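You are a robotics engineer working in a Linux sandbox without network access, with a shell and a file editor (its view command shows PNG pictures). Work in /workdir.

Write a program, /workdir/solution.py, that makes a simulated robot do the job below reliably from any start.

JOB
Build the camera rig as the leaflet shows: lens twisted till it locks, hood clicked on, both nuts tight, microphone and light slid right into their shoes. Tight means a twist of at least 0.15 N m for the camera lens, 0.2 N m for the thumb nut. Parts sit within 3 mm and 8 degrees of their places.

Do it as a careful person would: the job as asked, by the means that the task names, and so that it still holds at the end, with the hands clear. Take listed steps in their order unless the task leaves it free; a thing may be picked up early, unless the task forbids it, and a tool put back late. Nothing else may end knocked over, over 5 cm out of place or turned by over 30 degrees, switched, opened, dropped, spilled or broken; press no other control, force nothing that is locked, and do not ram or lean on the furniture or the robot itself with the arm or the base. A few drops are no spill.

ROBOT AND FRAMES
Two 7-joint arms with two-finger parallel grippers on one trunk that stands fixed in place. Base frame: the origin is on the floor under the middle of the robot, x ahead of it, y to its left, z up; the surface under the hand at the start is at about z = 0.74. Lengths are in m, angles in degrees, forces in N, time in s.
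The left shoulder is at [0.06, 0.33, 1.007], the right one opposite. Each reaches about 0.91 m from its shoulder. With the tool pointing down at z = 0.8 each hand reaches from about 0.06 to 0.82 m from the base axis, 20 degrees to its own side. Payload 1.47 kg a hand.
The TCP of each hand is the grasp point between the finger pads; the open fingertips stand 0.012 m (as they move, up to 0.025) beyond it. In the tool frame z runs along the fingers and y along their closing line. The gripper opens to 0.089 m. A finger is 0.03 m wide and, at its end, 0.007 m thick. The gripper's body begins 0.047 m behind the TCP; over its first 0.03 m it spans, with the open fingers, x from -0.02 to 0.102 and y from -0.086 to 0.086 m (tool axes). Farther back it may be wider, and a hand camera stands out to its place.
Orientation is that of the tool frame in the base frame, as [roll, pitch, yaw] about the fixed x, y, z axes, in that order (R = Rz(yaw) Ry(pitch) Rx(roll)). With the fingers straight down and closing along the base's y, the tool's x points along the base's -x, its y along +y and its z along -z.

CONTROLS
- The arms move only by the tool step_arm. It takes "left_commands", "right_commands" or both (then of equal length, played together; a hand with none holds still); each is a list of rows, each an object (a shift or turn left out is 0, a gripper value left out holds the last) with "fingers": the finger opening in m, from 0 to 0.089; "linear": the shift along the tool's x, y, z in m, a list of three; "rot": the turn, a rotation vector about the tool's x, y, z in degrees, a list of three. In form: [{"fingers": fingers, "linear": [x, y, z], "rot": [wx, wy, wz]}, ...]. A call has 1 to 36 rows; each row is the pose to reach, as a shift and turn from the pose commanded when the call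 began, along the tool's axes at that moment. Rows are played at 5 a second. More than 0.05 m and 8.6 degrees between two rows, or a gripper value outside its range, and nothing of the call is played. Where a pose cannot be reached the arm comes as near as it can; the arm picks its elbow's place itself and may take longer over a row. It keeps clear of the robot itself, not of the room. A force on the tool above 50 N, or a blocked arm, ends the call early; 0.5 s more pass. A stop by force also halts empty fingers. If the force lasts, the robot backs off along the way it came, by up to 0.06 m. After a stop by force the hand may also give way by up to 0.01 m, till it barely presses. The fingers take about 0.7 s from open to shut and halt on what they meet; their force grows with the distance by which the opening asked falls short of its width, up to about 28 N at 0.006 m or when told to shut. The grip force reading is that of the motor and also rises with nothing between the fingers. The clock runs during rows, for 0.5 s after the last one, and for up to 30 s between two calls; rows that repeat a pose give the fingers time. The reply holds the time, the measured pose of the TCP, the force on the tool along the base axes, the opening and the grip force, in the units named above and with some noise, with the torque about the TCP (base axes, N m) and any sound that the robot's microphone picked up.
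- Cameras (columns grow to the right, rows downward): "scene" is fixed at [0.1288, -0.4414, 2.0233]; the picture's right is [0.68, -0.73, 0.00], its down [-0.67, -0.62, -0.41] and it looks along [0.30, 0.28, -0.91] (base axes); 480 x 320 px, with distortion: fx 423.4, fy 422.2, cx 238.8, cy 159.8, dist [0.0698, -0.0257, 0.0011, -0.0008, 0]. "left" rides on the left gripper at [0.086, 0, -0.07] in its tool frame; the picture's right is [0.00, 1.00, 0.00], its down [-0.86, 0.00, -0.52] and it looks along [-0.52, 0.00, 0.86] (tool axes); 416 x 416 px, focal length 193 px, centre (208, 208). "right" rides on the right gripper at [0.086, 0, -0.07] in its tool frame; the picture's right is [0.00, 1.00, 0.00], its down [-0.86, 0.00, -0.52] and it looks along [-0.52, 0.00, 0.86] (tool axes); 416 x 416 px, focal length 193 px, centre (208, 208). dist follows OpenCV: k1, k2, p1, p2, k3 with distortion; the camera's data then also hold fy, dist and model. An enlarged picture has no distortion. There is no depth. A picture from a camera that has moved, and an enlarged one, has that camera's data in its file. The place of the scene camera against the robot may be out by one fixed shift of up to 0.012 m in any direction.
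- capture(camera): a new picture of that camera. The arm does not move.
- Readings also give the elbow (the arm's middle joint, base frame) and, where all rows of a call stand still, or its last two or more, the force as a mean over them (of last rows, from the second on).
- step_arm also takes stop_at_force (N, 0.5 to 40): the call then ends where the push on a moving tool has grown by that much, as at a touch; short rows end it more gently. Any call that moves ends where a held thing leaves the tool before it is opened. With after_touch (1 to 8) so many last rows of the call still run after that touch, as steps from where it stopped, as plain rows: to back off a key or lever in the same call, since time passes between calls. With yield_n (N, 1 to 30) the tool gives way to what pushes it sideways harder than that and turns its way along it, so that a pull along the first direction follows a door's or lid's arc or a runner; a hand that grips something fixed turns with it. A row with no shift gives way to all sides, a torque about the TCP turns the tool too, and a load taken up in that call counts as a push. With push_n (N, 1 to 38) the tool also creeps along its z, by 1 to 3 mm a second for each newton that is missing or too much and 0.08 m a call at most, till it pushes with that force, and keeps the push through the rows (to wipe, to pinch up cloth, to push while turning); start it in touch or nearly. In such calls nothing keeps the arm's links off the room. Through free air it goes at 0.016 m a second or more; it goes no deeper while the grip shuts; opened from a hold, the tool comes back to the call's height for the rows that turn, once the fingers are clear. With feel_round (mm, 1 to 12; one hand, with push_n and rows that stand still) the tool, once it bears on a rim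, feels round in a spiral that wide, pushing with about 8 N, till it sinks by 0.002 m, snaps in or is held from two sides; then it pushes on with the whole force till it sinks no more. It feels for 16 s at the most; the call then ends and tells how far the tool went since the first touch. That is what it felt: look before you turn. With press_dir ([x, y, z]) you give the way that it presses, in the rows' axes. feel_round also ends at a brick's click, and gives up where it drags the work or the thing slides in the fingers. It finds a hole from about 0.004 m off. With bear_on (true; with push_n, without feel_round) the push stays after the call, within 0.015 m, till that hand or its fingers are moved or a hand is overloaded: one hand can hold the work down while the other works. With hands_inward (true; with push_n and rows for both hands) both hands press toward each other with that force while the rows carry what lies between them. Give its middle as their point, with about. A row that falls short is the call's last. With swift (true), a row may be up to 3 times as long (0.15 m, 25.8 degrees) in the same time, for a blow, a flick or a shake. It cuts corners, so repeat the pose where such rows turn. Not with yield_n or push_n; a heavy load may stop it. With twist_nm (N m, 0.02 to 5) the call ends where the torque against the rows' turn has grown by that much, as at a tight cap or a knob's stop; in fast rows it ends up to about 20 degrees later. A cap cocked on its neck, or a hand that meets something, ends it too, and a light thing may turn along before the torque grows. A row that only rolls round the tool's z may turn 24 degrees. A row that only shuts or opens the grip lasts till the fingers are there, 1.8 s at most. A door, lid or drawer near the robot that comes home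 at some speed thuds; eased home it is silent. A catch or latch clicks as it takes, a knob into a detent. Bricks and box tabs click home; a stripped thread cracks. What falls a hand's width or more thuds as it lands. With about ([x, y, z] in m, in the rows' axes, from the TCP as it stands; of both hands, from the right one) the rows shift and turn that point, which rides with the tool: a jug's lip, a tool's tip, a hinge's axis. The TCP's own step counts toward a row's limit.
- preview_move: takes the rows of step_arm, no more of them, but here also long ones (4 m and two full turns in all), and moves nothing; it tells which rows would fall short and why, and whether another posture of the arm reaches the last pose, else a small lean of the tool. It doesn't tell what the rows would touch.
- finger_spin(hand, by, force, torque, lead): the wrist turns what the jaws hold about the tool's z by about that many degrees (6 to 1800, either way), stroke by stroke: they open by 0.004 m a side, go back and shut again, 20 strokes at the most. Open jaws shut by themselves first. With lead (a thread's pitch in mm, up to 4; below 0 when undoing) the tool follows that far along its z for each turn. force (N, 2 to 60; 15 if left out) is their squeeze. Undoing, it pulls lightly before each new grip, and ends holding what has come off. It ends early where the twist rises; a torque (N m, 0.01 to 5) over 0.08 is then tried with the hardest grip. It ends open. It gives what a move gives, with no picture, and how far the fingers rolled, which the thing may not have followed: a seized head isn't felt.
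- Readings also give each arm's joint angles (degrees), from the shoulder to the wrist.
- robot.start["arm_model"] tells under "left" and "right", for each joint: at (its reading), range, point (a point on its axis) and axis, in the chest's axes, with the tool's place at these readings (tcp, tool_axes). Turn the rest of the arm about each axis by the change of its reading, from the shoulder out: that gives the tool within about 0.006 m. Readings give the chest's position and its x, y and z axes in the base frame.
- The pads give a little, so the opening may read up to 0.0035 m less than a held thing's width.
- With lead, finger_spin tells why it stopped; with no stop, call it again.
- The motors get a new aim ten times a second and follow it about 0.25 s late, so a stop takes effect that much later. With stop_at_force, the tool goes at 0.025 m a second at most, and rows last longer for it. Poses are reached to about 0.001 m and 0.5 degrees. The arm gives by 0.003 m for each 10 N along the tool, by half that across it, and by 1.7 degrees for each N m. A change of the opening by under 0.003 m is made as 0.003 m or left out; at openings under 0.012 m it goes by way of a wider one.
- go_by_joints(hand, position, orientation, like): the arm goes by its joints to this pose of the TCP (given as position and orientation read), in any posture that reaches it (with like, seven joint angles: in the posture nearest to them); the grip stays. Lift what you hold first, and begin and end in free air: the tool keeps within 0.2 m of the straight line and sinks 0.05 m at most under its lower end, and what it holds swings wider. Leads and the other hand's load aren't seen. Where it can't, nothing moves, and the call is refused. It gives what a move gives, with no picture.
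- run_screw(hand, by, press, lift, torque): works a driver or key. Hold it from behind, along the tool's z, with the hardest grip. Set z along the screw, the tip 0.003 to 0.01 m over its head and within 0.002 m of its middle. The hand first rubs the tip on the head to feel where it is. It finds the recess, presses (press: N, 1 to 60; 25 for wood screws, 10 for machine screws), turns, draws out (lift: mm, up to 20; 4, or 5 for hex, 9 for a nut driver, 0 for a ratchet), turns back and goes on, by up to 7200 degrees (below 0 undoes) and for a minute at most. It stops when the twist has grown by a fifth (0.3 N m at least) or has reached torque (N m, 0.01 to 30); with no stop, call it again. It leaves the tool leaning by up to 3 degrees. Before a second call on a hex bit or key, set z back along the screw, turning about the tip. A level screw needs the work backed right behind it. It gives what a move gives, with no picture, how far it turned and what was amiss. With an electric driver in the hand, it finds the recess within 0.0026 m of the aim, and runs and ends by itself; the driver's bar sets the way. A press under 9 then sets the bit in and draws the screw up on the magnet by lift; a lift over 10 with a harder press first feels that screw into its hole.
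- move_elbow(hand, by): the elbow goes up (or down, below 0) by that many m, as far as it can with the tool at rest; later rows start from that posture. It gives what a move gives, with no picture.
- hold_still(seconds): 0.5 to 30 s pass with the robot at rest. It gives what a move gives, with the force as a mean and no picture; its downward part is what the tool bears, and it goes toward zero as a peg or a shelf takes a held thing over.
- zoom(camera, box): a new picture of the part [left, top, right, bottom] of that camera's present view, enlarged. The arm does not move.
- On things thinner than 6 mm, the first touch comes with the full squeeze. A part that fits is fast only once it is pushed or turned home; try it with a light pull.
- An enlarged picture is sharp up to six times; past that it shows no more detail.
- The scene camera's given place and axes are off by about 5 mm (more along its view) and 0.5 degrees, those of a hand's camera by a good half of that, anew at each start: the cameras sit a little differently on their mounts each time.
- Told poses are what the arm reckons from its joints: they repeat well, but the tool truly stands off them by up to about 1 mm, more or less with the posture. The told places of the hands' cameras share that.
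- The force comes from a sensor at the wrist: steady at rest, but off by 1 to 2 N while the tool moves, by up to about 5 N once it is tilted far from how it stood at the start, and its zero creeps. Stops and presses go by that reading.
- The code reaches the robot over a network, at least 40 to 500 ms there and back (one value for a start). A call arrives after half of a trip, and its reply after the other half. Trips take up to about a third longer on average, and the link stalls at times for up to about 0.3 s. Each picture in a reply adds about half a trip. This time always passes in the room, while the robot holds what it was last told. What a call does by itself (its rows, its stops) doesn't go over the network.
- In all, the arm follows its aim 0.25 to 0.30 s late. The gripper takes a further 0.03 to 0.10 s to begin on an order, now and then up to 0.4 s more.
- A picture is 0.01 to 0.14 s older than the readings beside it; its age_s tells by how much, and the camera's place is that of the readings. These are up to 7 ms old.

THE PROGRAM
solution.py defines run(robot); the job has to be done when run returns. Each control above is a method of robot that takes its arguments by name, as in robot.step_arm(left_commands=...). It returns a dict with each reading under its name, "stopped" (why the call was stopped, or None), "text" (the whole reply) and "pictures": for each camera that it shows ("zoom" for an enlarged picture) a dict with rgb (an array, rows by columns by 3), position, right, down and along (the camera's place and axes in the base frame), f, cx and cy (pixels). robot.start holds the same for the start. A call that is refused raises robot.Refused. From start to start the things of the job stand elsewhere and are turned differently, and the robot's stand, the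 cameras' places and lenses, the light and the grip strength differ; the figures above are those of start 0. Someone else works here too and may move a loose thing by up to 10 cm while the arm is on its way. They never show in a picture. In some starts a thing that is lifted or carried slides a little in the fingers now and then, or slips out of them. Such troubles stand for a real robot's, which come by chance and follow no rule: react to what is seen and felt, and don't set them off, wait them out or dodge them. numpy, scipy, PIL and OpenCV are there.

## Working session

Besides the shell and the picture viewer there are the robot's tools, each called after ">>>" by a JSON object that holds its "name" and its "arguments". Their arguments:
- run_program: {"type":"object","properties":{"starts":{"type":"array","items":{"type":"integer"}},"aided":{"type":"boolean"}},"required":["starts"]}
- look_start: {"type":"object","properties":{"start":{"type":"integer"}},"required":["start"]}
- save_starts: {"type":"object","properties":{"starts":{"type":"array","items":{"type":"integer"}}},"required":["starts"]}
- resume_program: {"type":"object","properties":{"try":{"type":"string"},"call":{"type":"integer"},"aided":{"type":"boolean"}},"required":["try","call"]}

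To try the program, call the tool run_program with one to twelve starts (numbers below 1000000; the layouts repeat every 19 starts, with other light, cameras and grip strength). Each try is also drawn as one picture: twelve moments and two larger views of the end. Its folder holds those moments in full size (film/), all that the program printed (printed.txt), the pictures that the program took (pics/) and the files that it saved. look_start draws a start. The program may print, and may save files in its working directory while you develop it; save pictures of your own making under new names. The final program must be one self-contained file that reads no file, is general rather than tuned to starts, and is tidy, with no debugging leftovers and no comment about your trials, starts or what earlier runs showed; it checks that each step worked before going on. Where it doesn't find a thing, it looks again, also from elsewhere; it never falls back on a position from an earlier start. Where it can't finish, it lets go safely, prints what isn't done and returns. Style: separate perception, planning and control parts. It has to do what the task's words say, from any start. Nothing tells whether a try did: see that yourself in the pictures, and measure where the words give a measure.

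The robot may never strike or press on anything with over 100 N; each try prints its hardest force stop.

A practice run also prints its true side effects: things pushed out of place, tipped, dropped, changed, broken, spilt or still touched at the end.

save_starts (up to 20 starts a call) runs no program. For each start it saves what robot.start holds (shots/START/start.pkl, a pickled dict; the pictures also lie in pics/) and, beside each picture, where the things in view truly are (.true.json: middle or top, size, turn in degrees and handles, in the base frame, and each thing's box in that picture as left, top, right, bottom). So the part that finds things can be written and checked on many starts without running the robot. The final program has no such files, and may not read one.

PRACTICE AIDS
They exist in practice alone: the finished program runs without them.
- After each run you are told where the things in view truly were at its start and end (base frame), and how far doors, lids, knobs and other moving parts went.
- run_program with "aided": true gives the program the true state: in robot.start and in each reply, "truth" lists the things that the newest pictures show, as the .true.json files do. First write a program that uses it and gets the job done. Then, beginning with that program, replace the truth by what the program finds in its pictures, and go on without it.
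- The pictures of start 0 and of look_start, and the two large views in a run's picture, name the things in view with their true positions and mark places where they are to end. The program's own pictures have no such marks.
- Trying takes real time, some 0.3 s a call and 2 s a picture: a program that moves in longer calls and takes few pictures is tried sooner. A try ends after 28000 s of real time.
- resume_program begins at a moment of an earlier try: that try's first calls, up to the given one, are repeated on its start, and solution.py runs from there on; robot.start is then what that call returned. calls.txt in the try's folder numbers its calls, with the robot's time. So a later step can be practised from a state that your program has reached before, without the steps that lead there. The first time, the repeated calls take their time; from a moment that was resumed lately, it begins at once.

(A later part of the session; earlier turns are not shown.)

```bash
cd /workdir; cat src/60_arms.py src/70_handle.py
```

```text
# ======================================================================================
# Control: the arms
# ======================================================================================

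class Arms:
    """The robot's calls, in poses of the base frame; every reply updates the hands."""

    def __init__(self, robot, hands):
        self.robot, self.hands = robot, hands
        self.read(robot.start)
        for hand in hands:
            hand.aim = hand.pose

    def read(self, reading):
        self.reading = reading
        for hand in self.hands:
            rotation = Rotation.from_euler("xyz", reading[hand.name + "_orientation"], degrees=True)
            hand.pose = pose(rotation.as_matrix(), reading[hand.name + "_position"])
            hand.joints = np.array(reading[hand.name + "_joint angles"], float)
            hand.gap = float(np.clip(reading[hand.name + "_finger_gap"], 0, 0.089))
            hand.force = np.array(reading.get(hand.name + "_mean force", reading[hand.name + "_force"]))
            hand.torque = np.array(reading[hand.name + "_ft_torque"])

    def heard(self, *sounds):
        lines = [line for line in self.reading["text"].split("\n") if line.startswith("heard")]
        return any(sound in line for sound in sounds for line in lines)

    def call(self, control, **arguments):
        try:
            self.read(getattr(self.robot, control)(**arguments))
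        except self.robot.Refused as refusal:
            raise Refusal(f"{control} was refused: {refusal}") from refusal
        stopped = self.reading["stopped"]
        for words, meaning in (("passed its limit", "a hand ran into something"), ("left the tool", "it slipped")):
            if words in (stopped or ""):
                for hand in self.hands:
                    hand.aim = hand.pose
                raise Trouble(meaning)
        return stopped

    @staticmethod
    def rows(hand, poses):
        return [{"linear": step[:3, 3].tolist(), "rot": rotation_vector(step).tolist()}
                for step in (inverse(hand.aim) @ p for p in poses)]

    def can_follow(self, hand, poses):
        """Whether the arm, from its present posture, reaches all along a way."""
        with contextlib.suppress(self.robot.Refused):
            reply = self.robot.preview_move(**{hand.name + "_commands": self.rows(hand, poses)})
            return "every row is in reach" in reply["text"]
        return False

    def play(self, hand, poses, fingers=None, **options):
        """Plays one row for each pose; gives why the call stopped, or None."""
        start, rows = hand.aim, self.rows(hand, poses)
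        if fingers is not None:
            rows[0]["fingers"] = float(fingers)
        stopped = self.call("step_arm", **{hand.name + "_commands": rows}, **options)
        if stopped and "row's line" in stopped:
            line = [blend(a, b, s) for a, b in zip([start] + poses, poses) for s in np.linspace(0, 1, 9)]
            hand.aim = min(line, key=lambda p: np.dot(difference(p, hand.pose), (1, MM)))
        elif stopped or "push_n" in options or "out of reach" in self.reading["text"]:
            hand.aim = hand.pose
        else:
            hand.aim = poses[-1]
        return stopped

    def follow(self, hand, poses, stride=0.025, sweep=6.0, fingers=None, **options):
        """Goes along straight lines through the poses, by so many metres and degrees a row at most."""
        rows = []
        for a, b in zip([hand.aim] + poses, poses):
            n = int(max(np.array(difference(a, b)) / (stride, sweep))) + 1
            rows += [blend(a, b, (k + 1) / n) for k in range(n)]
        rows.append(rows[-1])
        for k in range(0, len(rows), 34):
            stopped = self.play(hand, rows[k:k + 34], fingers, **options)
            if stopped:
                return stopped
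        return None

    def glide(self, hand, poses, **options):
        """A move through free air, which has to arrive."""
        stopped = self.follow(hand, poses, **options)
        if not stopped and np.any(np.greater(difference(hand.pose, poses[-1]), (2 * MM, 1))):
            hand.aim = hand.pose
            stopped = self.follow(hand, poses[-1:], **options)
        distance, angle = difference(hand.pose, poses[-1])
        if stopped or distance > 4 * MM or angle > 3:
            hand.aim = hand.pose
            raise Trouble(f"the {hand.name} hand did not get to its pose ({stopped or 'it fell short'})")

    def settle(self, hand, target):
        """Goes to a pose close by as exactly as the arm can."""
        aim = target
        for _ in range(3):
            self.play(hand, [aim] * 2)
            distance, angle = difference(hand.pose, target)
            if distance < 0.5 * MM and angle < 0.3:
                return
            aim = aim @ blend(np.eye(4), inverse(hand.pose) @ target, 0.7)

    def touch(self, hand, target, force, stride=0.004, **options):
        """Goes toward a pose till the push has grown by the force; tells whether it touched."""
        return bool(self.follow(hand, [target], stride, stop_at_force=force, **options))

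    def swing(self, hand, target, joints):
        """Goes to a pose by the joints, into the posture given."""
        angles = Rotation.from_matrix(target[:3, :3]).as_euler("xyz", degrees=True)
        stopped = self.call("go_by_joints", hand=hand.name, position=target[:3, 3].tolist(),
                            orientation=angles.tolist(), like=joints.tolist())
        arrived = not stopped and difference(hand.pose, target)[0] < 4 * MM
        hand.aim = target if arrived else hand.pose
        if not arrived:
            raise Trouble(f"the {hand.name} arm did not get to its pose ({stopped or 'it fell short'})")

    def set_fingers(self, hand, gap):
        self.play(hand, [hand.aim], gap)

    def press(self, hand, direction, force, **options):
        """Presses along a direction of the base frame, standing still."""
        way = hand.aim[:3, :3].T @ direction
        return self.play(hand, [hand.aim] * 5, push_n=force, press_dir=way.tolist(), **options)

    def nudge(self, hand, step):
        """Shifts the aim by a short step and reads the force at rest."""
        aim = moved(hand.aim, step)
        self.play(hand, [blend(hand.aim, aim, 0.5)] + [aim] * 4)

    def relax(self, hand, free, limit=2.5):
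        """Gives way till the force is as it was in free air, so that the hand won't spring when it lets go."""
        for _ in range(6):
            load = hand.force - free
            if np.linalg.norm(load) < limit:
                break
            self.nudge(hand, 0.45 * MM * load)
        if difference(hand.aim, hand.pose)[0] > 3 * MM:
            hand.aim = hand.pose

    def spin(self, hand, degrees, torque, lead):
        """Turns what the jaws hold about the tool's z, stroke by stroke; tells whether it came tight."""
        stopped = self.call("finger_spin", hand=hand.name, by=degrees, torque=torque, lead=lead)
        hand.aim = hand.pose
        if "nothing" in (stopped or ""):
            raise Trouble("the fingers lost what they were turning")
        return "rose to the torque" in (stopped or "")


# ======================================================================================
# Control: looking for things, taking them and carrying them
# ======================================================================================

class Handler:
    """Moves the hands about and brings things from where they lie to where they are wanted."""

    def __init__(self, robot):
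        self.world = World()
        self.arms = Arms(robot, self.world.hands)
        self.eyes = Eyes(robot, self.world)
        self.planner = Planner(self.world, robot.start)
        self.last_reach = None

    # ---- moving about

    def rise(self, hand):
        """Lifts a hand from where it is into free air, as far as its posture lets it."""
        if hand.pose[2, 3] < GATE_Z - 0.01:
            clear = raised(hand.aim, np.clip(0.86 - hand.aim[2, 3], 0.01, 0.09))
            self.arms.follow(hand, [clear, self.planner.gate(hand, clear)], stride=0.02)
            self.check_load(hand)

    def back_off(self, hand, distance=0.06):
        self.arms.glide(hand, [hand.aim @ shift(z=-distance)], stride=0.012)

    def withdraw(self, hand):
        """Opens an unladen hand a little and draws it back from whatever it is at."""
        self.arms.set_fingers(hand, min(hand.gap + 0.01, WIDEST))
        self.back_off(hand)

    def travel(self, reach):
        """Takes a hand to the gate of a reach, by way of its home or a middle posture where need be."""
        hand = reach.hand
        self.rise(hand)
        if np.abs(hand.joints - reach.joints).max() < 8 and difference(hand.aim, reach.poses[0])[0] < MM:
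            return
        for route in self.planner.routes(reach):
            try:
                for tool, joints in route:
                    self.arms.swing(hand, tool, joints)
            except Refusal:
                continue
            return self.check_load(hand)
        raise Trouble(f"there is no free way for the {hand.name} arm")

    def park(self, hand):
        self.travel(self.planner.homes[hand])

    def make_room(self, hand):
        """Sends the other hand home; where this one is in its way, it goes home first."""
        try:
            self.park(hand.other)
        except Trouble:
            self.park(hand)
            self.park(hand.other)

    def enter(self, reach, count, alone=True):
        """Takes a hand to the gate of a reach and on through so many of its poses."""
        hand, self.last_reach = reach.hand, reach
        if alone:
            self.make_room(hand)
        self.travel(reach)
        self.arms.glide(hand, reach.poses[:count + 1], stride=0.02, fingers=None if self.world.load(hand) else reach.gap)

    def carry(self, reach, inward):
        """Takes a laden hand to the first of some poses: low over the things if it can, else by the reach's gate."""
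        hand, self.last_reach = reach.hand, reach
        self.make_room(hand)
        ways = self.planner.low_ways(hand, inward[0])
        way = next((way for way in ways if self.arms.can_follow(hand, way + inward[1:])), None)
        if not way:
            self.travel(reach)
        self.arms.glide(hand, way or inward[:1], stride=0.02)
        self.check_load(hand)

    def check_load(self, hand):
        thing = self.world.load(hand)
        if thing and hand.gap < 0.5 * thing.width:
            thing.lose()
            raise Trouble(f"the {thing.name} slipped out of the fingers")

    # ---- looking for things

    def scan(self, near=None):
        """Views of the table from above by the free hands: all of it, or enlarged ones of the part near a point."""
        views = []
        area = None if near is None else (*near[:2], TABLE_Z + 0.03) + 0.15 * np.vstack([np.eye(3)[:2], -np.eye(3)[:2]])
        for hand in self.world.hands:
            for reach in self.planner.stations(hand, near) if not self.world.load(hand) else ():
                self.make_room(hand)
                self.travel(reach)
                if hand.gap < WIDEST - 0.005:
                    self.arms.set_fingers(hand, WIDEST)
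                views.append(self.eyes.look(hand, area))
        return views

    def calibrate(self):
        base, views = self.world.base, []
        for hand in self.world.hands[::-1]:
            self.make_room(hand)
            for reach in self.planner.calibration_tour(hand):
                self.travel(reach)
                views.append(self.eyes.look(hand, base.cloud()))
        return self.eyes.calibrate(views)

    def survey(self):
        """Finds all the parts and the room round them, and measures the hands' cameras on the base."""
        world = self.world
        for _ in range(3):
            views = self.scan()
            self.eyes.search(Chart(views), [world.base], 1)
            if world.base.known and self.calibrate():
                break
            world.base.lose()
        else:
            raise Trouble("the base was not found")
        chart = Chart(views)
        self.eyes.search(chart, world.lost(), 1)
        world.clutter, world.bare = chart.room(world.known())

    def find(self, thing):
        """Looks for a lost thing near its last place, then all over the table."""
        for near in (thing.last_seen, None):
            views = self.scan(near)
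            self.eyes.review(views)
            self.eyes.search(Chart(views, self.world.known()), self.world.lost())
            if thing.known:
                return
        raise Trouble(f"the {thing.name} was not found")

    # ---- taking and passing

    def grip(self, thing, hand, grasp):
        """Shuts the fingers on a thing and checks that it is between them."""
        self.arms.set_fingers(hand, 0)
        if abs(hand.gap - grasp.width) > min(0.005, 0.6 * grasp.width):
            self.arms.set_fingers(hand, grasp.opening(0.016))
            self.back_off(hand)
            raise Trouble(f"the fingers did not close on the {thing.name} as expected")

    def close_in(self, hand, tool):
        """The last stretch to a grasp; it ends at a touch."""
        self.arms.touch(hand, tool, 6, 0.005)
        if difference(hand.pose, tool)[0] > 0.004:
            self.back_off(hand, 0.05)
            raise Trouble("a finger touched something on its way in")

    def pick(self, thing, reach):
        hand, planned = reach.hand, thing.pose
        self.enter(reach, 1)
        for back in (0.04, 0):
            if not self.eyes.locate([self.eyes.look(hand, thing.surroundings())], thing):
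                thing.lose()
                raise Trouble(f"the {thing.name} is not where it was")
            tool = thing.pose @ inverse(planned) @ reach.poses[-1]
            if not self.planner.still_fits(reach, tool):
                raise Trouble(f"the {thing.name} lies otherwise than planned")
            if back:
                self.arms.glide(hand, [tool @ shift(z=-0.085), tool @ shift(z=-back)], stride=0.01)
        self.close_in(hand, tool)
        self.grip(thing, hand, reach.grasp)
        thing.take(hand, tool @ inverse(reach.grasp.tool))
        self.arms.glide(hand, [raised(hand.aim, 0.03)], stride=0.008)
        self.check_load(hand)

    def inspect_held(self, thing, needed=True):
        """Measures how a thing lies in its hand."""
        hand = thing.carrier
        if not self.eyes.locate_held([self.eyes.look(hand, thing.surroundings())], thing) and needed:
            raise Trouble(f"the {thing.name} does not show in the fingers")

    def hand_over(self, thing, give, take):
        giver, taker = give.hand, take.hand
        self.carry(give, give.poses[-1:])
        self.inspect_held(thing)
        self.enter(take, 1, alone=False)
        views = [self.eyes.look(hand, thing.surroundings()) for hand in (taker, giver)]
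        seen = self.eyes.locate_held(views, thing)
        tool = thing.pose @ take.grasp.tool
        if not seen or clearance(tool, take.gap, gripper_cloud(giver.pose, giver.gap), False) < -0.002:
            raise Trouble(f"the {thing.name} does not lie right for the other hand")
        self.arms.glide(taker, [tool @ shift(z=-0.1), tool @ shift(z=-0.045)], stride=0.012)
        self.close_in(taker, tool)
        self.grip(thing, taker, take.grasp)
        self.arms.set_fingers(giver, give.gap)
        thing.take(taker, tool @ inverse(take.grasp.tool))
        self.back_off(giver, 0.12)

    def bring(self, thing, site, plan=None):
        """Gets a thing into a hand that can take it to a site; gives that hand's reach."""
        for _ in range(4):
            if not thing.carrier and not plan:
                thing.ground()
            plan = plan or self.planner.transfer(thing, site)
            if not plan:
                self.clear_way(thing, site)
                continue
            (pick, meeting, place), plan = plan, None
            if pick:
                self.pick(thing, pick)
            if meeting:
                self.hand_over(thing, *meeting)
            self.inspect_held(thing, site.exact)
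            if np.all(np.less(difference(inverse(thing.local), place.grasp.tool), (0.008, 12))):
                return place
        raise Trouble(f"there is no way to bring the {thing.name} to its place")

    # ---- setting down

    def let_go(self, thing, hand, host=None):
        self.arms.set_fingers(hand, min(thing.width + self.planner.RELEASE_ROOM, WIDEST))
        thing.put(thing.goal() if host else thing.pose, host)
        self.back_off(hand)

    def set_down(self, thing, site, plan=None):
        """Stands a thing on the table, lowering it till the table bears it."""
        place = self.bring(thing, site, plan)
        hand = place.hand
        tools = site.tools(Grasp(inverse(thing.local), thing.width), place.twin)
        self.carry(place, tools)
        weight = max(-hand.force[2], 0)
        for _ in range(3):
            self.arms.touch(hand, raised(tools[-1], -0.006), weight + 3)
            self.check_load(hand)
            if hand.pose[2, 3] < tools[-1][2, 3] + 0.004:
                break
        self.let_go(thing, hand)
        thing.put(site.seat @ place.twin)
        if not self.eyes.locate([self.eyes.look(hand, thing.surroundings())], thing):
            thing.lose()
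            raise Trouble(f"the {thing.name} did not stay where it was set down")

    def put_down(self, thing):
        """Lowers a held thing onto free table in the attitude that it has, and lets go."""
        hand = thing.carrier
        self.rise(hand)
        for spot in self.planner.spots(thing)[:1]:
            self.arms.glide(hand, [moved(hand.aim, (*spot - thing.middle()[:2], 0))])
        self.arms.touch(hand, raised(hand.aim, TABLE_Z - 0.005 - thing.cloud()[:, 2].min()), 6, 0.005)
        self.let_go(thing, hand)
        thing.lose()

    def clear_way(self, thing, site):
        """Sets aside what keeps a thing from a site, or else the thing itself, so as to take it another way."""
        blockers = self.planner.blockers(thing, site)
        if not blockers or thing.carrier:
            self.set_aside(thing, None if blockers else site)
        for blocker in blockers:
            self.set_aside(blocker)

    def set_aside(self, thing, onward=None):
        """Moves a thing to a free spot, from which it can go on to a site if one is given."""
        found = self.planner.stopover(thing, onward)
        if not found:
            raise Trouble(f"there is no place to set the {thing.name} down")
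        self.set_down(thing, *found)
```

```bash
cd /workdir; cat src/80_job.py
```

```text
# ======================================================================================
# Control: joining parts
# ======================================================================================

class Fitter(Handler):
    """Joins a part to the rig, in one of the ways that the leaflet shows, and checks the joint."""

    LENS_TWIST, NUT_TWIST = 0.28, 0.35
    SPIRAL = [0.55 * MM * np.sqrt(k) * np.array([np.cos(2.4 * k), np.sin(2.4 * k)]) for k in (0, *range(3, 18))]
    CAMERA_HOLDS = tuple(Pinch((x, 19, 22), EZ, 44, (14, 8)) for x in (-45, 45))

    def __init__(self, robot):
        super().__init__(robot)
        self.watching = False
        self.asides = itertools.cycle((0, 0, 0.0012, 0, -0.0012))

    # ---- lining up

    def views_of(self, thing, hand):
        """Pictures of a part and its seat by the hand at work, and by the other one if it is watching."""
        area = np.vstack([thing.surroundings(), apply(thing.goal(), thing.kind.cloud), thing.host.cloud()])
        views = [self.eyes.look(h, area) for h in ((hand, hand.other) if self.watching else (hand,))]
        if not self.eyes.locate_rig(views):
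            self.world.base.lose()
            raise Trouble("the base does not show where it was")
        return views

    def sight(self, thing):
        """Measures a held part and the rig in the same pictures."""
        self.check_load(thing.carrier)
        if not self.eyes.locate_held(self.views_of(thing, thing.carrier), thing):
            raise Trouble(f"the {thing.name} does not show in the fingers")

    def sight_seated(self, thing, hand):
        """Measures a part that was left on the rig; one that has not entered its host counts as loose."""
        if not self.eyes.locate_seated(self.views_of(thing, hand), thing):
            thing.lose()
            raise Trouble(f"the {thing.name} does not show in its place")
        if not thing.has_entered():
            thing.put(thing.pose)
            raise Trouble(f"the {thing.name} is not in its place")

    def post_watch(self, thing, busy):
        """Brings the free hand's camera to a place from which it sees the work from another side."""
        reach = self.planner.lookout(thing.carrier.other, thing, busy)
        if reach:
            self.enter(reach, 1, alone=False)
        self.watching = reach is not None

    def retake(self, thing):
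        """Takes hold of a part whose joint is not finished; gives the hand's reach."""
        reach = self.planner.regrasp(thing)
        if not reach:
            raise Trouble(f"the {thing.name} can't be taken where it is")
        self.enter(reach, 1)
        self.sight_seated(thing, reach.hand)
        where = thing.pose @ reach.twin
        self.arms.glide(reach.hand, [where @ reach.grasp.tool @ shift(z=-back) for back in (0.085, 0.04)], stride=0.01)
        self.close_in(reach.hand, where @ reach.grasp.tool)
        self.grip(thing, reach.hand, reach.grasp)
        thing.take(reach.hand, where)
        return reach

    @contextlib.contextmanager
    def lined_up(self, thing):
        """Brings a part just before its seat, or takes it where it is if it has entered that already.

        Gives the hand and its poses for moves in the seat's frame. After trouble, the hand takes the part
        back the way it came, or leaves it there if it is caught.
        """
        site, fresh, self.watching = rig_site(thing), not thing.fitted, False
        place = self.bring(thing, site) if fresh else self.retake(thing)
        hand, way = place.hand, site.way

        def tool(move):
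            return thing.goal() @ move @ place.twin @ inverse(thing.local)

        if fresh:
            self.carry(place, [tool(move) for move in way])
            self.post_watch(thing, [tool(way[1]), tool(way[-1]), tool(way[-1]) @ shift(z=-0.06), place.poses[0]])
            self.sight(thing)
            self.arms.glide(hand, [tool(way[0])], stride=0.01)
        free = hand.force
        try:
            if fresh:
                self.arms.touch(hand, tool(way[1]), 4)
                self.sight(thing)
                self.arms.settle(hand, tool(way[1]))
            yield hand, tool
        except Trouble:
            if thing.carrier is not hand:
                self.withdraw(hand)
            elif any(self.arms.touch(hand, tool(move), 4) for move in way[1::-1]) and thing.has_entered():
                self.arms.relax(hand, free)
                self.let_go(thing, hand, thing.host)
            raise
        self.confirm(thing, hand)

    @contextlib.contextmanager
    def steadied(self, hand, thing, pinches, busy):
        """Has a hand hold a fitted part still while the other hand works at the busy poses."""
        reach = self.planner.steadying(hand, thing, pinches, busy)
        if not reach:
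            raise Trouble(f"the {thing.name} can't be held still")
        self.enter(reach, 1, alone=False)
        self.close_in(hand, reach.poses[-1])
        self.grip(thing, hand, reach.grasp)
        self.watching = True
        try:
            yield
        finally:
            self.watching = False
            self.withdraw(hand)
            self.rise(hand)

    # ---- pushing and checking

    def slide_home(self, thing, hand, target, force=5):
        """Moves a part straight into a loose seat till it bears there; on the rim, it feels for the way in."""
        direction, free = -thing.goal()[:3, :3] @ unit(thing.entry), hand.force
        for search in (3, 3, 5, None):
            short = (target - hand.pose)[:3, 3] @ direction
            touched = self.arms.touch(hand, moved(hand.aim, (max(short, 0) + 0.007) * direction), force)
            self.check_load(hand)
            short = (target - hand.pose)[:3, 3] @ direction
            if -0.004 < short < 0.002 and (touched or (free - hand.force) @ direction > 1.5):
                return
            if short < 0 or not search:
                break
            self.arms.press(hand, direction, 8, feel_round=search)
            self.arms.relax(hand, free)
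        raise Trouble(f"the {thing.name} did not go into its place")

    def tap_in(self, thing, hand, tool, start, enough, force):
        """Eases a part in where a firm push would shift the rig; after each tap on the rim it tries beside that."""
        for aside in self.SPIRAL:
            self.arms.settle(hand, tool(shift(*aside, start)))
            outside = hand.aim
            self.arms.touch(hand, moved(outside, -0.012 * thing.goal()[:3, 2]), force, 0.001)
            self.check_load(hand)
            if thing.misfit()[0] < enough:
                return
            self.arms.glide(hand, [outside], stride=0.002)
        raise Trouble(f"the {thing.name} did not go into its place")

    def shove(self, hand, direction, free, limit, step):
        """Pushes step by step, giving way sideways, till a catch is heard or the push reaches a limit."""
        for _ in range(20):
            load = hand.force - free
            if self.arms.heard("snap", "click") or -load @ direction > limit:
                break
            self.arms.nudge(hand, step * direction + 0.2 * MM * (load - (load @ direction) * direction))

    def holds_fast(self, hand, direction):
        """Tries a joint with a light pull."""
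        before = hand.force
        self.arms.nudge(hand, 0.003 * direction)
        pull = (before - hand.force) @ direction
        self.arms.nudge(hand, -0.003 * direction)
        return pull > 1.0

    def confirm(self, thing, hand):
        """Checks in pictures that a part sits in its place."""
        self.sight_seated(thing, hand)
        if not thing.is_home():
            raise Trouble(f"the {thing.name} is not all the way in")
        thing.local, thing.done = thing.seat, True

    # ---- the kinds of joint

    def drop_in(self, thing):
        """Lowers a part into its brackets or over the posts."""
        with self.lined_up(thing) as (hand, tool):
            free = hand.force
            self.slide_home(thing, hand, tool(np.eye(4)))
            self.arms.relax(hand, free * (1, 1, 0))
            self.let_go(thing, hand, thing.host)

    def twist_on(self, lens):
        """Pushes the lens into the mount and turns it clockwise, stroke by stroke, till it is tight."""
        with self.lined_up(lens) as (hand, tool):
            if lens.misfit()[0] > 0.0022:
                self.tap_in(lens, hand, tool, 0.008, 0.0022, 2.5)
            centre, axis, start = lens.pose[:3, 3], lens.pose[:3, 2], hand.aim
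            for _ in range(6):
                if self.twist(hand, centre, axis):
                    break
                if lens.carrier is hand and not self.holds_fast(hand, axis):
                    raise Trouble("the lens did not catch in its mount")
                lens.put(lens.goal(), lens.host)
                self.arms.set_fingers(hand, lens.width + 0.01)
                self.arms.glide(hand, [start], sweep=5)
                self.arms.set_fingers(hand, 0)
            else:
                raise Trouble("the lens did not lock")
            self.let_go(lens, hand, lens.host)

    def twist(self, hand, centre, axis):
        """One clockwise stroke about an axis, slow where the torque rises; tells whether it came tight."""
        def turn_by(degrees):
            self.arms.play(hand, [turn_about(centre, axis, -degrees) @ hand.aim] * 4)
            return hand.moment(centre, axis)

        slack = turn_by(0)
        stroke = [turn_about(centre, axis, -degrees) @ hand.aim for degrees in range(2, 41, 2)]
        if not self.arms.play(hand, stroke + stroke[-1:] * 2, twist_nm=0.15):
            return False
        return any(turn_by(1.5) - slack > self.LENS_TWIST for _ in range(10))

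    def click_on(self, hood):
        """Pushes the hood onto the lens till it clicks, while the other hand holds the camera."""
        with self.lined_up(hood) as (hand, tool):
            with self.steadied(hand.other, self.world.things["camera"], self.CAMERA_HOLDS, [tool(np.eye(4))]):
                if not hood.has_entered():
                    self.sight(hood)
                    self.arms.settle(hand, tool(shift(z=0.009)))
                free, inward = hand.force, -hood.goal()[:3, 2]
                self.slide_home(hood, hand, tool(shift(z=0.001)))
                self.shove(hand, inward, free, 32, 0.003)
                clicked = self.arms.heard("snap", "click")
                self.arms.relax(hand, free)
                if not clicked and not self.holds_fast(hand, -inward):
                    raise Trouble("the hood did not click")
                self.let_go(hood, hand, hood.host)

    def screw_on(self, nut):
        """Sets a nut on its post's thread and spins it down tight."""
        with self.lined_up(nut) as (hand, tool):
            free = hand.force
            if not nut.has_entered():
                self.tap_in(nut, hand, tool, 0.014, 0.009, 4)
            self.arms.relax(hand, free, 1.2)
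            nut.put(nut.goal(), nut.host)
            if not any(self.arms.spin(hand, 900, self.NUT_TWIST, 1.15) for _ in range(6)):
                raise Trouble(f"the {nut.name} did not come tight")
            self.back_off(hand)

    def slide_in(self, thing):
        """Sets a foot on the bar, toe first, and slides it along that into its shoe, up to the stop.

        It is let go even if it sticks: standing by itself sets it straight for the next try.
        """
        with self.lined_up(thing) as (hand, tool):
            free, along = hand.force, thing.goal()[:3, 1]
            if not thing.has_entered():
                start = shift(next(self.asides), -0.0235, 0) @ turn_about((0, 0.01, 0), EX, -1)
                self.arms.settle(hand, tool(raised(start, 0.004)))
                if not self.arms.touch(hand, tool(raised(start, -0.005)), 2, 0.002):
                    raise Trouble(f"the {thing.name} did not meet the bar")
                self.arms.nudge(hand, -0.0006 * EZ)
            self.arms.touch(hand, moved(hand.aim, (thing.misfit()[0] + 0.0055) * along), 5, 0.002)
            self.shove(hand, along, free, 4.5, 0.0015)
            self.arms.relax(hand, free)
            self.check_load(hand)
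            self.let_go(thing, hand, thing.host)

    def slot_in(self, thing):
        """Lays the filter against the light's face and slides it down that into the slot."""
        with self.lined_up(thing) as (hand, tool):
            if not thing.has_entered():
                self.arms.touch(hand, tool(shift(0, -0.003, 0.0375)), 4, 0.002)
                self.arms.touch(hand, tool(shift(0, 0.002, 0.0375)), 1.5, 0.001)
            self.slide_home(thing, hand, tool(np.eye(4)), 4)
            self.let_go(thing, hand, thing.host)


# ======================================================================================
# The job
# ======================================================================================

class Builder(Fitter):
    """Works through the leaflet; after trouble it goes on with the first step that is not done."""

    TRIES = 7

    def __init__(self, robot):
        super().__init__(robot)
        self.base_site, self.way_made, self.failures = None, False, collections.Counter()
        self.leaflet = [(self.world.things[name], join) for name, join in [
            ("battery", self.drop_in), ("camera", self.drop_in), ("lens", self.twist_on), ("hood", self.click_on),
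            ("left grip", self.drop_in), ("right grip", self.drop_in), ("bar", self.drop_in),
            ("left nut", self.screw_on), ("right nut", self.screw_on),
            ("microphone", self.slide_in), ("light", self.slide_in), ("filter", self.slot_in)]]

    def next_step(self):
        """The thing to deal with next and how; None when all parts are on."""
        base = self.world.base
        if not self.world.riders(base) and (base.carrier or base.pose[0, 1] < 0.6):
            return base, self.face_base
        if self.world.things["camera"].done and not self.way_made:
            return base, self.make_way
        return next(((thing, join) for thing, join in self.leaflet if not thing.done), None)

    def face_base(self, base):
        """Turns the base round, so that its lens side faces the robot."""
        self.base_site = self.base_site or table_site(base.pose @ turn(EZ, 180))
        self.set_down(base, self.base_site)

    def make_way(self, _):
        """Sets aside the parts that would hinder the work, or that the growing rig would hem in."""
        for listing in (self.planner.in_the_way, self.planner.hemmed_in):
            for thing in listing():
                any(self.attempt(thing, self.set_aside) for _ in range(2))
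        self.way_made = True

    def attempt(self, thing, step):
        """Tries a step once, with the hands free of other things; tells whether it worked."""
        try:
            for load in map(self.world.load, self.world.hands):
                if load and (load is not thing or self.failures[thing] % 3 == 2):
                    self.set_aside(load)
            for needed in (self.world.base, thing):
                if not needed.known:
                    self.find(needed)
            step(thing)
            return True
        except Trouble as trouble:
            print(f"{thing.name}: {trouble}")
            self.recover()
            return False

    def recover(self):
        """Gets the hands into free air after trouble, and shuns the pose at which it came."""
        if self.last_reach:
            self.planner.shunned.append((self.last_reach.hand, self.last_reach.poses[-1]))
        for hand in self.world.hands:
            with contextlib.suppress(Trouble):
                self.check_load(hand)
            with contextlib.suppress(Trouble):
                if not self.world.load(hand) and hand.pose[2, 3] < GATE_Z - 0.1:
                    self.withdraw(hand)
                self.rise(hand)

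    def build(self):
        self.survey()
        while step := self.next_step() or self.inspect():
            self.work(*step)

    def inspect(self):
        """Looks the finished rig over; gives the step that has to be done again, if any."""
        self.eyes.review(self.scan(self.world.base.middle()))
        self.failures.update(thing for thing, _ in self.leaflet if not thing.done)
        return self.next_step()

    def work(self, thing, step):
        self.world.pair_up()
        if self.failures[thing] >= self.TRIES:
            raise Trouble(f"giving up on the {thing.name}")
        if not self.attempt(thing, step):
            self.failures[thing] += 1

    def leave(self):
        """Sets down what is still held and takes the hands away."""
        for hand, way in itertools.product(self.world.hands, (self.set_aside, self.set_aside, self.put_down)):
            try:
                if self.world.load(hand):
                    way(self.world.load(hand))
            except Trouble:
                self.recover()
        for hand in self.world.hands:
            with contextlib.suppress(Trouble):
                self.make_room(hand)


def run(robot):
    builder = Builder(robot)
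    try:
        builder.build()
    except Trouble as trouble:
        print(trouble)
    builder.leave()
    undone = [thing.name for thing, _ in builder.leaflet if not thing.done]
    print("Not done: " + ", ".join(undone) if undone else "The rig is built.")
```

```bash
cd /workdir; cat dev/st.py dev/sr.py dev/se.py dev/rf.py dev/hook.py dev/x5.py; cat dev/sub.py; df -h /workdir | tail -1; ls runs | tail -30
```

```text
import sys,glob,pickle,time
sys.path.insert(0,'/workdir')
from build import build; build(out='lib.py')
from lib import *
np.set_printoptions(precision=1,suppress=True,linewidth=200)
def state(run,k,things=None):
    d=glob.glob(f'/workdir/runs/{run}*')[0]
    st=pickle.load(open(f'{d}/state{k:02d}.pkl','rb')); W=World()
    W.clutter,W.bare=st['clutter'],st['bare']
    P=Planner(W,st['start'])
    for h,v in zip(W.hands,st['hands']):
        h.aim,h.mount,h.flaw=v; h.joints=P.homes[h].joints; h.pose=h.aim=P.homes[h].poses[0]; h.gap=0.088
    for n,(c,l,f,w) in (things or st['things']).items():
        t=W.things[n]; t.carrier=W.things.get(c) or {h.name:h for h in W.hands}.get(c); t.local,t.found,t.width=l,f,w
        if t.fitted: t.local=t.seat
    return W,P
def desc(r): return 'NONE' if not r else '>'.join('%s%.0f'%(x.hand.name[0],angle_between(x.poses[-1][:3,2],-EZ)) for x in (r[0],r[2]) if x)
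# offline search tools
from rf import *
def loads(f):
    d,views=load(f)
    for v,g in zip(views,d['grippers']): v.grippers=[(gripper_shape(0.088),at) for at in g]
    W.clutter,W.bare=d['clutter'],d['bare']
    return d,views
def true_of(d,name):
    return [u for k,u in d['truth'] if k==name.split()[-1]]
def draw(views,things,point,out,size=0.09,n=4):
    ims=[]
    for v in nearest_views(views,point,n):
        seen=apply(inverse(v.camera),point); c=v.project(seen); r=size*v.f/seen[2]; s=180/r
        M=np.array([[s,0,180-s*c[0]],[0,s,180-s*c[1]]])
        im=cv2.warpAffine((255*(v.rgb/255.)**0.75).astype(np.uint8),M,(360,360),flags=cv2.INTER_CUBIC)
        for k,t in enumerate(things):
            at=inverse(v.camera)@t.pose
            o=Outline(v,t.shape,lambda x:at,None,[]); o.trace(0)
            for p in o.pixels(0): cv2.circle(im,tuple(int(a) for a in (M[:,:2]@p+M[:,2])*16),10,[(0,255,0),(255,0,255),(0,255,255),(255,255,0)][k%4],-1,cv2.LINE_AA,4)
        ims.append(im)
    im=np.hstack(ims+[np.zeros((360,360,3),np.uint8)]*(n-len(ims)))[...,::-1]
    if out: cv2.imwrite(out,im)
    return im
from sr import *
np.set_printoptions(precision=0)
def go(f):
    d,views=loads(f); t=W.things[d['thing']]; t.last_seen=t.middle(); t0=time.time()
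    c=Chart(views,W.known()); r=[c.find(t,W.known(),t.kind.rests),c.find(t,W.known(),t.kind.leanings,t.last_seen)]
    out=f[14:-11].replace('/fit','')+' '+t.name
    for m,w in r:
        if w is None: out+=' | none'; continue
        t.local=w; u=min(true_of(d,t.name)[-4:] or [dict(centre=[0,0,0],tilt=0)],key=lambda u:np.linalg.norm(u['centre']-t.middle()))
        out+=' | %.2f err%s tilt %.0f/%s'%(m,(t.middle()-u['centre'])*1000,angle_between(w[:3,2],EZ),u.get('tilt'))
    print(out,'%.0fs'%(time.time()-t0),flush=True); return d,views,c,t
if __name__=='__main__':
    for a in sys.argv[1:]:
        for f in sorted(glob.glob('/workdir/runs/%s_search.pkl'%a.replace(':','*/fit/'))): go(f)
# replay fits offline: rf.py RUN [pattern]
import sys,glob,pickle,time
sys.path.insert(0,'/workdir')
from build import build; build(out='lib.py')
from lib import *
np.set_printoptions(precision=1,suppress=True,linewidth=200)
W=World(); E=Eyes.__new__(Eyes); E.world=W
import json
def tints(D):
    for h in W.hands:
        pic=json.load(open(D+'/pics/000_%s.json'%h.name)); pic['rgb']=cv2.imread(D+'/pics/000_%s.png'%h.name)[...,::-1].copy()
        h.tint=np.median(pic['rgb'][-30:-5, 130:-130], (0, 1)) + 8
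def load(f):
    d=pickle.load(open(f,'rb'))
    for h,v in zip(W.hands,d['hands']): h.pose,h.gap,h.mount,h.flaw=v
    H={h.name:h for h in W.hands}
    for n,(c,l,fo,w) in d['things'].items():
        t=W.things[n]; t.carrier=W.things.get(c) or H.get(c); t.local,t.found,t.width=l,fo,w
        if t.fitted: t.local=t.seat
    views=[]; tints(f.split('/fit/')[0])
    for png,told,f,c,hn in d['views']:
        pic=dict(rgb=cv2.imdecode(png,1),f=f,cx=c[0]+0.5,cy=c[1]+0.5,right=told[:3,0],down=told[:3,1],along=told[:3,2],position=told[:3,3])
        views.append(View(pic,H[hn],[(gripper_shape(round(h.gap,3)),h.pose) for h in W.hands]))
    return d,views
def err(t,d):
    c=[(np.linalg.norm(np.array(u['centre'])-t.middle()),u) for k,u in d['truth'] if k==t.name.split()[-1]]
    return ((t.middle()-min(c,key=lambda c:c[0])[1]['centre'])*1000) if c else np.full(3,np.nan)
_t=Eyes.track
def tr(self,*a):
    r=_t(self,*a); self.sup.append(round(float(r),2)); return r
Eyes.track=tr
if __name__=='__main__':
  rng=np.random.default_rng(0)
  for run in sys.argv[1].split(','):
    for f in sorted(glob.glob('/workdir/runs/%s*/fit/*%s*.pkl'%(run,sys.argv[2] if len(sys.argv)>2 else ''))):
        d,views=load(f); name=d['name']
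        if name=='misplacement': continue
        t=W.base if name=='locate_rig' else W.things[d['thing']]
        def go():
            E.sup=[]
            return E.locate_rig(views) if name=='locate_rig' else getattr(E,name)(views,t)
        t0=time.time(); b=t.pose; go(); good=t.pose; dd=difference(b,good)
        out='%s %s %s sup%s moved %.1f/%.1f err%s %.1fs'%(run,f.split('/')[-1][:-4],t.name,E.sup,dd[0]*1000,dd[1],err(t,d),time.time()-t0)
        if len(sys.argv)>3:
            res=[]
            for k in range(int(sys.argv[3])):
                fr=Freedom.held(t) if name=='locate_held' else Freedom.resting(t)
                v=np.zeros(6); v[fr.plane]=rng.uniform(-1,1,3)*(0.008,0.008,np.radians(12 if name=='locate_held' else 3))
                t.put(fr.axes@small_motion(v)@inverse(fr.axes)@good,t.carrier); go()
                res.append('%.1f/%.0f(%.2f)'%(1000*np.linalg.norm(t.middle()-apply(good,t.kind.middle)),angle_between(t.pose[:3,2],good[:3,2]) if t.kind.round else difference(t.pose,good)[1],max(E.sup)))
                t.put(good,t.carrier)
            out+=' | '+' '.join(res)
        print(out)

# ---- development hook
import time, pickle, traceback, sys, os
np.set_printoptions(precision=2,suppress=True,linewidth=200)
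NAMES={'rig base':'base','video camera':'camera','battery pack':'battery','top bar':'bar','wooden grip':'grip','shotgun microphone':'microphone','video light':'light','amber filter':'filter','camera lens':'lens','lens hood':'hood','thumb nut':'nut'}
LOG=open('log.txt','w',buffering=1)
def log(*a): print(*a,file=LOG)
_print=print
def print(*a,**k):
    if not (a and a[0] in('twist','pull','face')): _print(*a,**k)
    if 'file' not in k: _print('##',*a,file=LOG)
PV=1
class Spy:
    def __init__(s,r,n=0):
        s.r=r; s.n=n; s.start=r.start; s.Refused=r.Refused; s.truth={}; s.t=0; s.W=None; s.stale={}; s.cpu=time.process_time()
    def __getattr__(s,name):
        def f(**kw):
            cpu=time.process_time()-s.cpu
            try: L=getattr(s.r,name)(**kw)
            except s.Refused as e:
                log('   REFUSED',name,e); raise
            finally: s.cpu=time.process_time()
            if name=='preview_move':
                log('       preview',L['text'][:150]); s.n+=PV; return L
            s.n+=1; s.last=L
            who=[f.name for f in traceback.extract_stack()[:-1] if f.name not in('call','play','follow','f','run','attempt','<module>','<listcomp>','<lambda>','wrapped','_run_code','_run_module_as_main','__enter__','__exit__')][-3:]
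            h=kw.get('hand') or kw.get('camera') or ('left' if 'left_commands' in kw else 'right' if 'right_commands' in kw else None)
            opt={k:v for k,v in kw.items() if k in('stop_at_force','push_n','feel_round','twist_nm','yield_n','by','torque','lead')}
            txt=''
            if 't' in L: s.t=L['t']
            for k in ([h] if h else ['left','right']):
                if k+'_position' in L:
                    txt+=' %s %s F%s g%.1f'%(k[0],np.array(L[k+'_position'])*1000,np.array(L.get(k+'_mean force',L[k+'_force'])),L[k+'_finger_gap']*1000)
            extra=[k[:260] for k in L['text'].split('\n') if ('out of reach' in k or not k.startswith(('left','right','chest','t:','stops so','picture','truth','stopped'))) and name not in('zoom','capture')]
            st=(L.get('stopped') or '').replace('the force on the tool ','').split('; the commanded')[0][:200]
            log('%d t%.0f%s %s %s'%(s.n,s.t,' cpu%.1f'%cpu if cpu>1 else '','>'.join(who),name if name!='step_arm' else ''),opt or '',txt,st,extra or '')
            for t in L.get('truth') or []:
                k=NAMES.get(t['name'])
                if k and name in('zoom','capture'): s.truth.setdefault(s.n,[]).append((k,t))
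            if s.W and name in('zoom','capture'):
                for t in s.W.known():
                    c=[(np.linalg.norm(np.array(u['centre'])-t.middle()),u) for k,u in s.truth.get(s.n,[]) if k==t.name.split()[-1]]
                    if c:
                        d,u=min(c,key=lambda c:c[0]); two=t.name.endswith(('nut','grip')) and len(c)<2 and d>0.105
                        if d>(0.0035 if isinstance(t.carrier,Hand) else 0.007) and not two and abs(d-s.stale.get(t.name,0))>0.002 and s.n>30:
                            s.stale[t.name]=d; log('       STALE',t.name,'in hand' if isinstance(t.carrier,Hand) else '',(t.middle()-u['centre'])*1000,'tilt',u.get('tilt'))
            return L
        return f
def truth_err(t):
    c=[(np.linalg.norm(np.array(u['centre'])-t.middle()),u) for k,u in SPY.truth.get(SPY.n,[]) if k==t.name.split()[-1]]
    if not c: return ''
    u=min(c,key=lambda c:c[0])[1]
    b=angle_between(t.pose[:3,2],EZ)
    return 'err%s'%((t.middle()-u['centre'])*1000).round(1)+(' TILT %.0f true %s'%(b,u.get('tilt')) if abs(b-u.get('tilt',b))>2.5 else '')
SHOT=[0]
def overlay(views,things,tag):
    ims=[]
    for v in views[:3]:
        im=cv2.resize((255*(v.rgb/255.)**0.75).astype(np.uint8),None,fx=1.5,fy=1.5,interpolation=cv2.INTER_CUBIC)
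        for k,t in enumerate(things):
            at=inverse(v.camera)@t.pose
            o=Outline(v,t.shape,lambda x:at,None,[(sh,inverse(v.camera)@w) for sh,w in v.grippers+[(u.shape,u.pose) for u in SPY.W.known() if u is not t]]); o.trace(0)
            for p in o.pixels(0): cv2.circle(im,tuple(int(a) for a in ((p+0.5)*1.5-0.5)*16),12,[(0,255,0),(255,0,255),(0,255,255),(255,255,0)][k%4],-1,cv2.LINE_AA,4)
        ims.append(im)
    os.makedirs('ov',exist_ok=True)
    cv2.imwrite('ov/%03d_%s.jpg'%(SPY.n,tag),np.hstack(ims)[...,::-1])
def watch(name):
    old=getattr(Eyes,name)
    def wrapped(self,views,*a,**k):
        W=SPY.W; thing=a[0] if a else W.base; before=thing.pose; os.makedirs('fit',exist_ok=True); self.sup=[]
        pickle.dump(dict(name=name,thing=thing.name,views=[(cv2.imencode('.png',v.rgb)[1],v.told,v.f,v.centre,v.hand.name) for v in views],
            hands=[(h.pose,h.gap,h.mount,h.flaw) for h in W.hands],things={n:(getattr(t.carrier,'name',None),t.local,t.found,t.width) for n,t in W.things.items()},truth=SPY.truth.get(SPY.n,[])),open('fit/%03d_%s.pkl'%(SPY.n,name),'wb'))
        r=old(self,views,*a,**k)
        d=difference(before,thing.pose)
        log('      ',name,thing.name,'moved %.1f mm %.1f deg'%(d[0]*1000,d[1]),self.sup,truth_err(thing),np.array(thing.misfit())*(1000,1000,1) if name=='locate_seated' else '')
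        if name!='locate_rig' or not r:
            overlay(views,[t for t in W.known() if t.carrier or t in (thing,W.base)],name+'_'+thing.name.replace(' ','_'))
        return r
    setattr(Eyes,name,wrapped)
for n in ('locate','locate_held','locate_rig','locate_seated'): watch(n)
_t=Eyes.track
def trk(self,*a):
    r=_t(self,*a); self.sup.append(round(float(r),2)); return r
Eyes.track=trk; Eyes.sup=[]
_find=Chart.find
def cf(self,thing,*a):
    r=_find(self,thing,*a); log('       find',thing.name,'%.2f'%r[0],None if r[1] is None else (r[1][:3,3]*1000,round(yaw_of(r[1])),round(r[1][2,2],1))); return r
Chart.find=cf
_se=Eyes.search
def se(self,chart,things,rests=None):
    W=SPY.W
    if SPY.n>60:
        os.makedirs('fit',exist_ok=True)
        tru=[u for n in sorted(SPY.truth) if n>SPY.n-26 for u in SPY.truth[n]]
        pickle.dump(dict(name='search',thing=things[0].name if things else 'base',views=[(cv2.imencode('.png',v.rgb)[1],v.told,v.f,v.centre,v.hand.name) for v in chart.views],grippers=[[(at) for _,at in v.grippers] for v in chart.views],
            hands=[(h.pose,h.gap,h.mount,h.flaw) for h in W.hands],things={n:(getattr(t.carrier,'name',None),t.local,t.found,t.width) for n,t in W.things.items()},truth=tru,clutter=W.clutter,bare=W.bare),open('fit/%03d_search.pkl'%SPY.n,'wb'))
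        for t in things: log('       truly',t.name,[(u['centre'],u['yaw'],u.get('tilt')) for k,u in tru if k==t.name.split()[-1]][-2:])
    return _se(self,chart,things,rests)
Eyes.search=se
_rv=Eyes.review; _fit=Eyes.fit
def fit2(self,views,fr,*a,**k):
    r=_fit(self,views,fr,*a,**k)
    if sys._getframe(1).f_code.co_name=='review':
        t=fr.thing; h=r[None]; REV.append('%s %d %.2f%s'%(t.name,len(h),support(h),(np.array(t.misfit())*(1000,1000,1)).round(1) if t.fitted else ''))
    return r
REV=[]
def rv(self,views):
    REV.clear(); W=SPY.W; os.makedirs('fit',exist_ok=True)
    tru=[u for n in sorted(SPY.truth) if n>SPY.n-26 for u in SPY.truth[n]]
    pickle.dump(dict(name='review',thing=(W.lost()+[W.base])[0].name,views=[(cv2.imencode('.png',v.rgb)[1],v.told,v.f,v.centre,v.hand.name) for v in views],grippers=[[(at) for _,at in v.grippers] for v in views],
        hands=[(h.pose,h.gap,h.mount,h.flaw) for h in W.hands],things={n:(getattr(t.carrier,'name',None),t.local,t.found,t.width) for n,t in W.things.items()},truth=tru,clutter=W.clutter,bare=W.bare),open('fit/%03d_review.pkl'%SPY.n,'wb'))
    a=set(W.lost()); _rv(self,views); log('       review','; '.join(REV))
    if set(W.lost())-a: print('review lost',[t.name for t in set(W.lost())-a])
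Eyes.review=rv; Eyes.fit=fit2
_tr=Planner.transfer
def tr(self,thing,*a):
    r=_tr(self,thing,*a)
    if sys._getframe(1).f_code.co_name=='bring': log('       plan',thing.name,r and [(x.hand.name,'tilt %.0f'%angle_between(x.poses[-1][:3,2],-EZ),'tcp',x.grasp.tool[:3,3]*1000,'gap %.0f'%(x.gap*1000)) for x in (r[0],r[2]) if x],r and bool(r[1]))
    return r
Planner.transfer=tr
_lw=Planner.low_ways
def lw(self,hand,target):
    n=0
    for w in _lw(self,hand,target):
        n+=1; log('       low way',[round(p[2,3]*1000) for p in [hand.aim]+w],'turn %.0f'%difference(hand.aim,target)[1]); yield w
    log('       NO LOW WAY after',n)
Planner.low_ways=lw
def dump(b,k):
    W=b.world
    st=dict(k=k,n=SPY.n,clutter=W.clutter,bare=W.bare,hands=[(h.aim,h.mount,h.flaw) for h in W.hands],things={n:(getattr(t.carrier,'name',None),t.local,t.found,t.width) for n,t in W.things.items()},start={a:SPY.start[a] for a in('arm_model','chest position','pictures')})
    pickle.dump(st,open('state%02d.pkl'%k,'wb')); log('STATE',k,'call',SPY.n)
def restore(b,st):
    W=b.world; W.clutter,W.bare=st['clutter'],st['bare']
    for h,v in zip(W.hands,st['hands']): h.aim,h.mount,h.flaw=v
    for n,(c,l,f,w) in st['things'].items():
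        t=W.things[n]; t.carrier=W.things.get(c) or {h.name:h for h in W.hands}.get(c); t.local,t.found,t.width=l,f,w
        if t.fitted: t.local=t.seat; t.done=True
    b.way_made=st['k']>3
def run(robot):
    global SPY
    st=pickle.loads(RESUME) if RESUME else None
    SPY=Spy(robot,st['n'] if st else 0)
    if st: SPY.start={**robot.start,**st['start']}
    b=Builder(SPY); SPY.W=b.world; b.TRIES=TRIES
    t0=time.time()
    try:
        if st: restore(b,st)
        else: b.survey(); b.world.lost() and print('lost',[t.name for t in b.world.lost()])
        order=['face_base','battery','camera','make_way']+[t.name for t,_ in b.leaflet[2:]]; seen=set()
        while step:=b.next_step() or b.inspect():
            k=order.index(step[1].__name__ if step[0] is b.world.base else step[0].name)
            if k not in seen: seen.add(k); dump(b,k)
            if k>=UPTO: break
            b.work(*step)
        else:
            dump(b,14); b.leave(); print('BUILT')
        if 'extra' in globals(): extra(b)
    except Trouble as e: print('GAVE UP',e)
    except Exception: print('CRASH',traceback.format_exc()[-600:])
    print('real %.0f cpu %.0f'%(time.time()-t0,time.process_time()))
# drop lab
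DROPPED=set(); DICE=np.random.default_rng(); B=[]
_i=Builder.__init__
def ini(self,r):
    _i(self,r); B.append(self)
    x=int(abs(r.start['left_position'][0]*1e4)+abs(r.start['right_position'][1]*1e4))
    self.first=[0,0,1,2,2,3,4,6,7,8,9,10][DICE.integers(12)] if 'FIRST' not in globals() else FIRST; log('FIRST DROP',self.first)
Builder.__init__=ini
def drop(hand):
    b=B[0]; t=b.world.load(hand); DROPPED.add(t.name)
    log('DROP',t.name,t.middle()*1000,'in base',apply(inverse(b.world.base.pose),t.middle())*1000)
    b.arms.play(hand,[hand.aim]*2,min(hand.gap+0.012,0.089))
    t.lose(); raise Trouble('it slipped')
def due(hand):
    b=B[0]; t=b.world.load(hand)
    return t and t.host and t.name not in DROPPED and [x for x,_ in b.leaflet].index(t)>=b.first
_g=Arms.glide
def gl(self,hand,poses,**k):
    f1,f2=sys._getframe(1).f_code.co_name,sys._getframe(2).f_code.co_name
    if f1=='carry' and f2=='lined_up' and due(hand) and DICE.random()<0.7:
        W=SPY.W; t=W.load(hand); ps=in_between([hand.aim]+poses,0.01,4); tree=cKDTree(W.base.cloud()[:,:2])
        ok=[i for i,p in enumerate(ps) if tree.query(apply(p@t.local,t.kind.middle)[:2])[0]<0.02] or [len(ps)-1]
        i=DICE.choice(ok); _g(self,hand,ps[min(1,i):i+1:2][:-1]+[ps[i]],**k); drop(hand)
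    return _g(self,hand,poses,**k)
Arms.glide=gl
_s=Arms.settle
def stl(self,hand,target):
    if sys._getframe(1).f_code.co_name=='lined_up' and due(hand): drop(hand)
    return _s(self,hand,target)
Arms.settle=stl
def sub(f,a,b,n=1):
    f='/workdir/src/'+f if '/' not in f else f
    s=open(f).read(); assert a in s,(f,a); open(f,'w').write(s.replace(a,b,n))
def between(f,a,b,new):
    f='/workdir/src/'+f; s=open(f).read(); i=s.index(a); j=s.index(b,i) if b else len(s); open(f,'w').write(s[:i]+new+s[j:])
/dev/vda        252G  6.0G   76G   8% /
037_start8
038_start1
038_start5
038_start7
038_start8
039_start10
039_start11
039_start12
039_start13
039_start14
039_start15
039_start2
039_start3
039_start4
039_start6
039_start8
039_start9
040_start13
041_start0
041_start16
041_start17
041_start18
042_start20
042_start22
042_start24
042_start25
042_start26
042_start27
042_start29
042_start30
```

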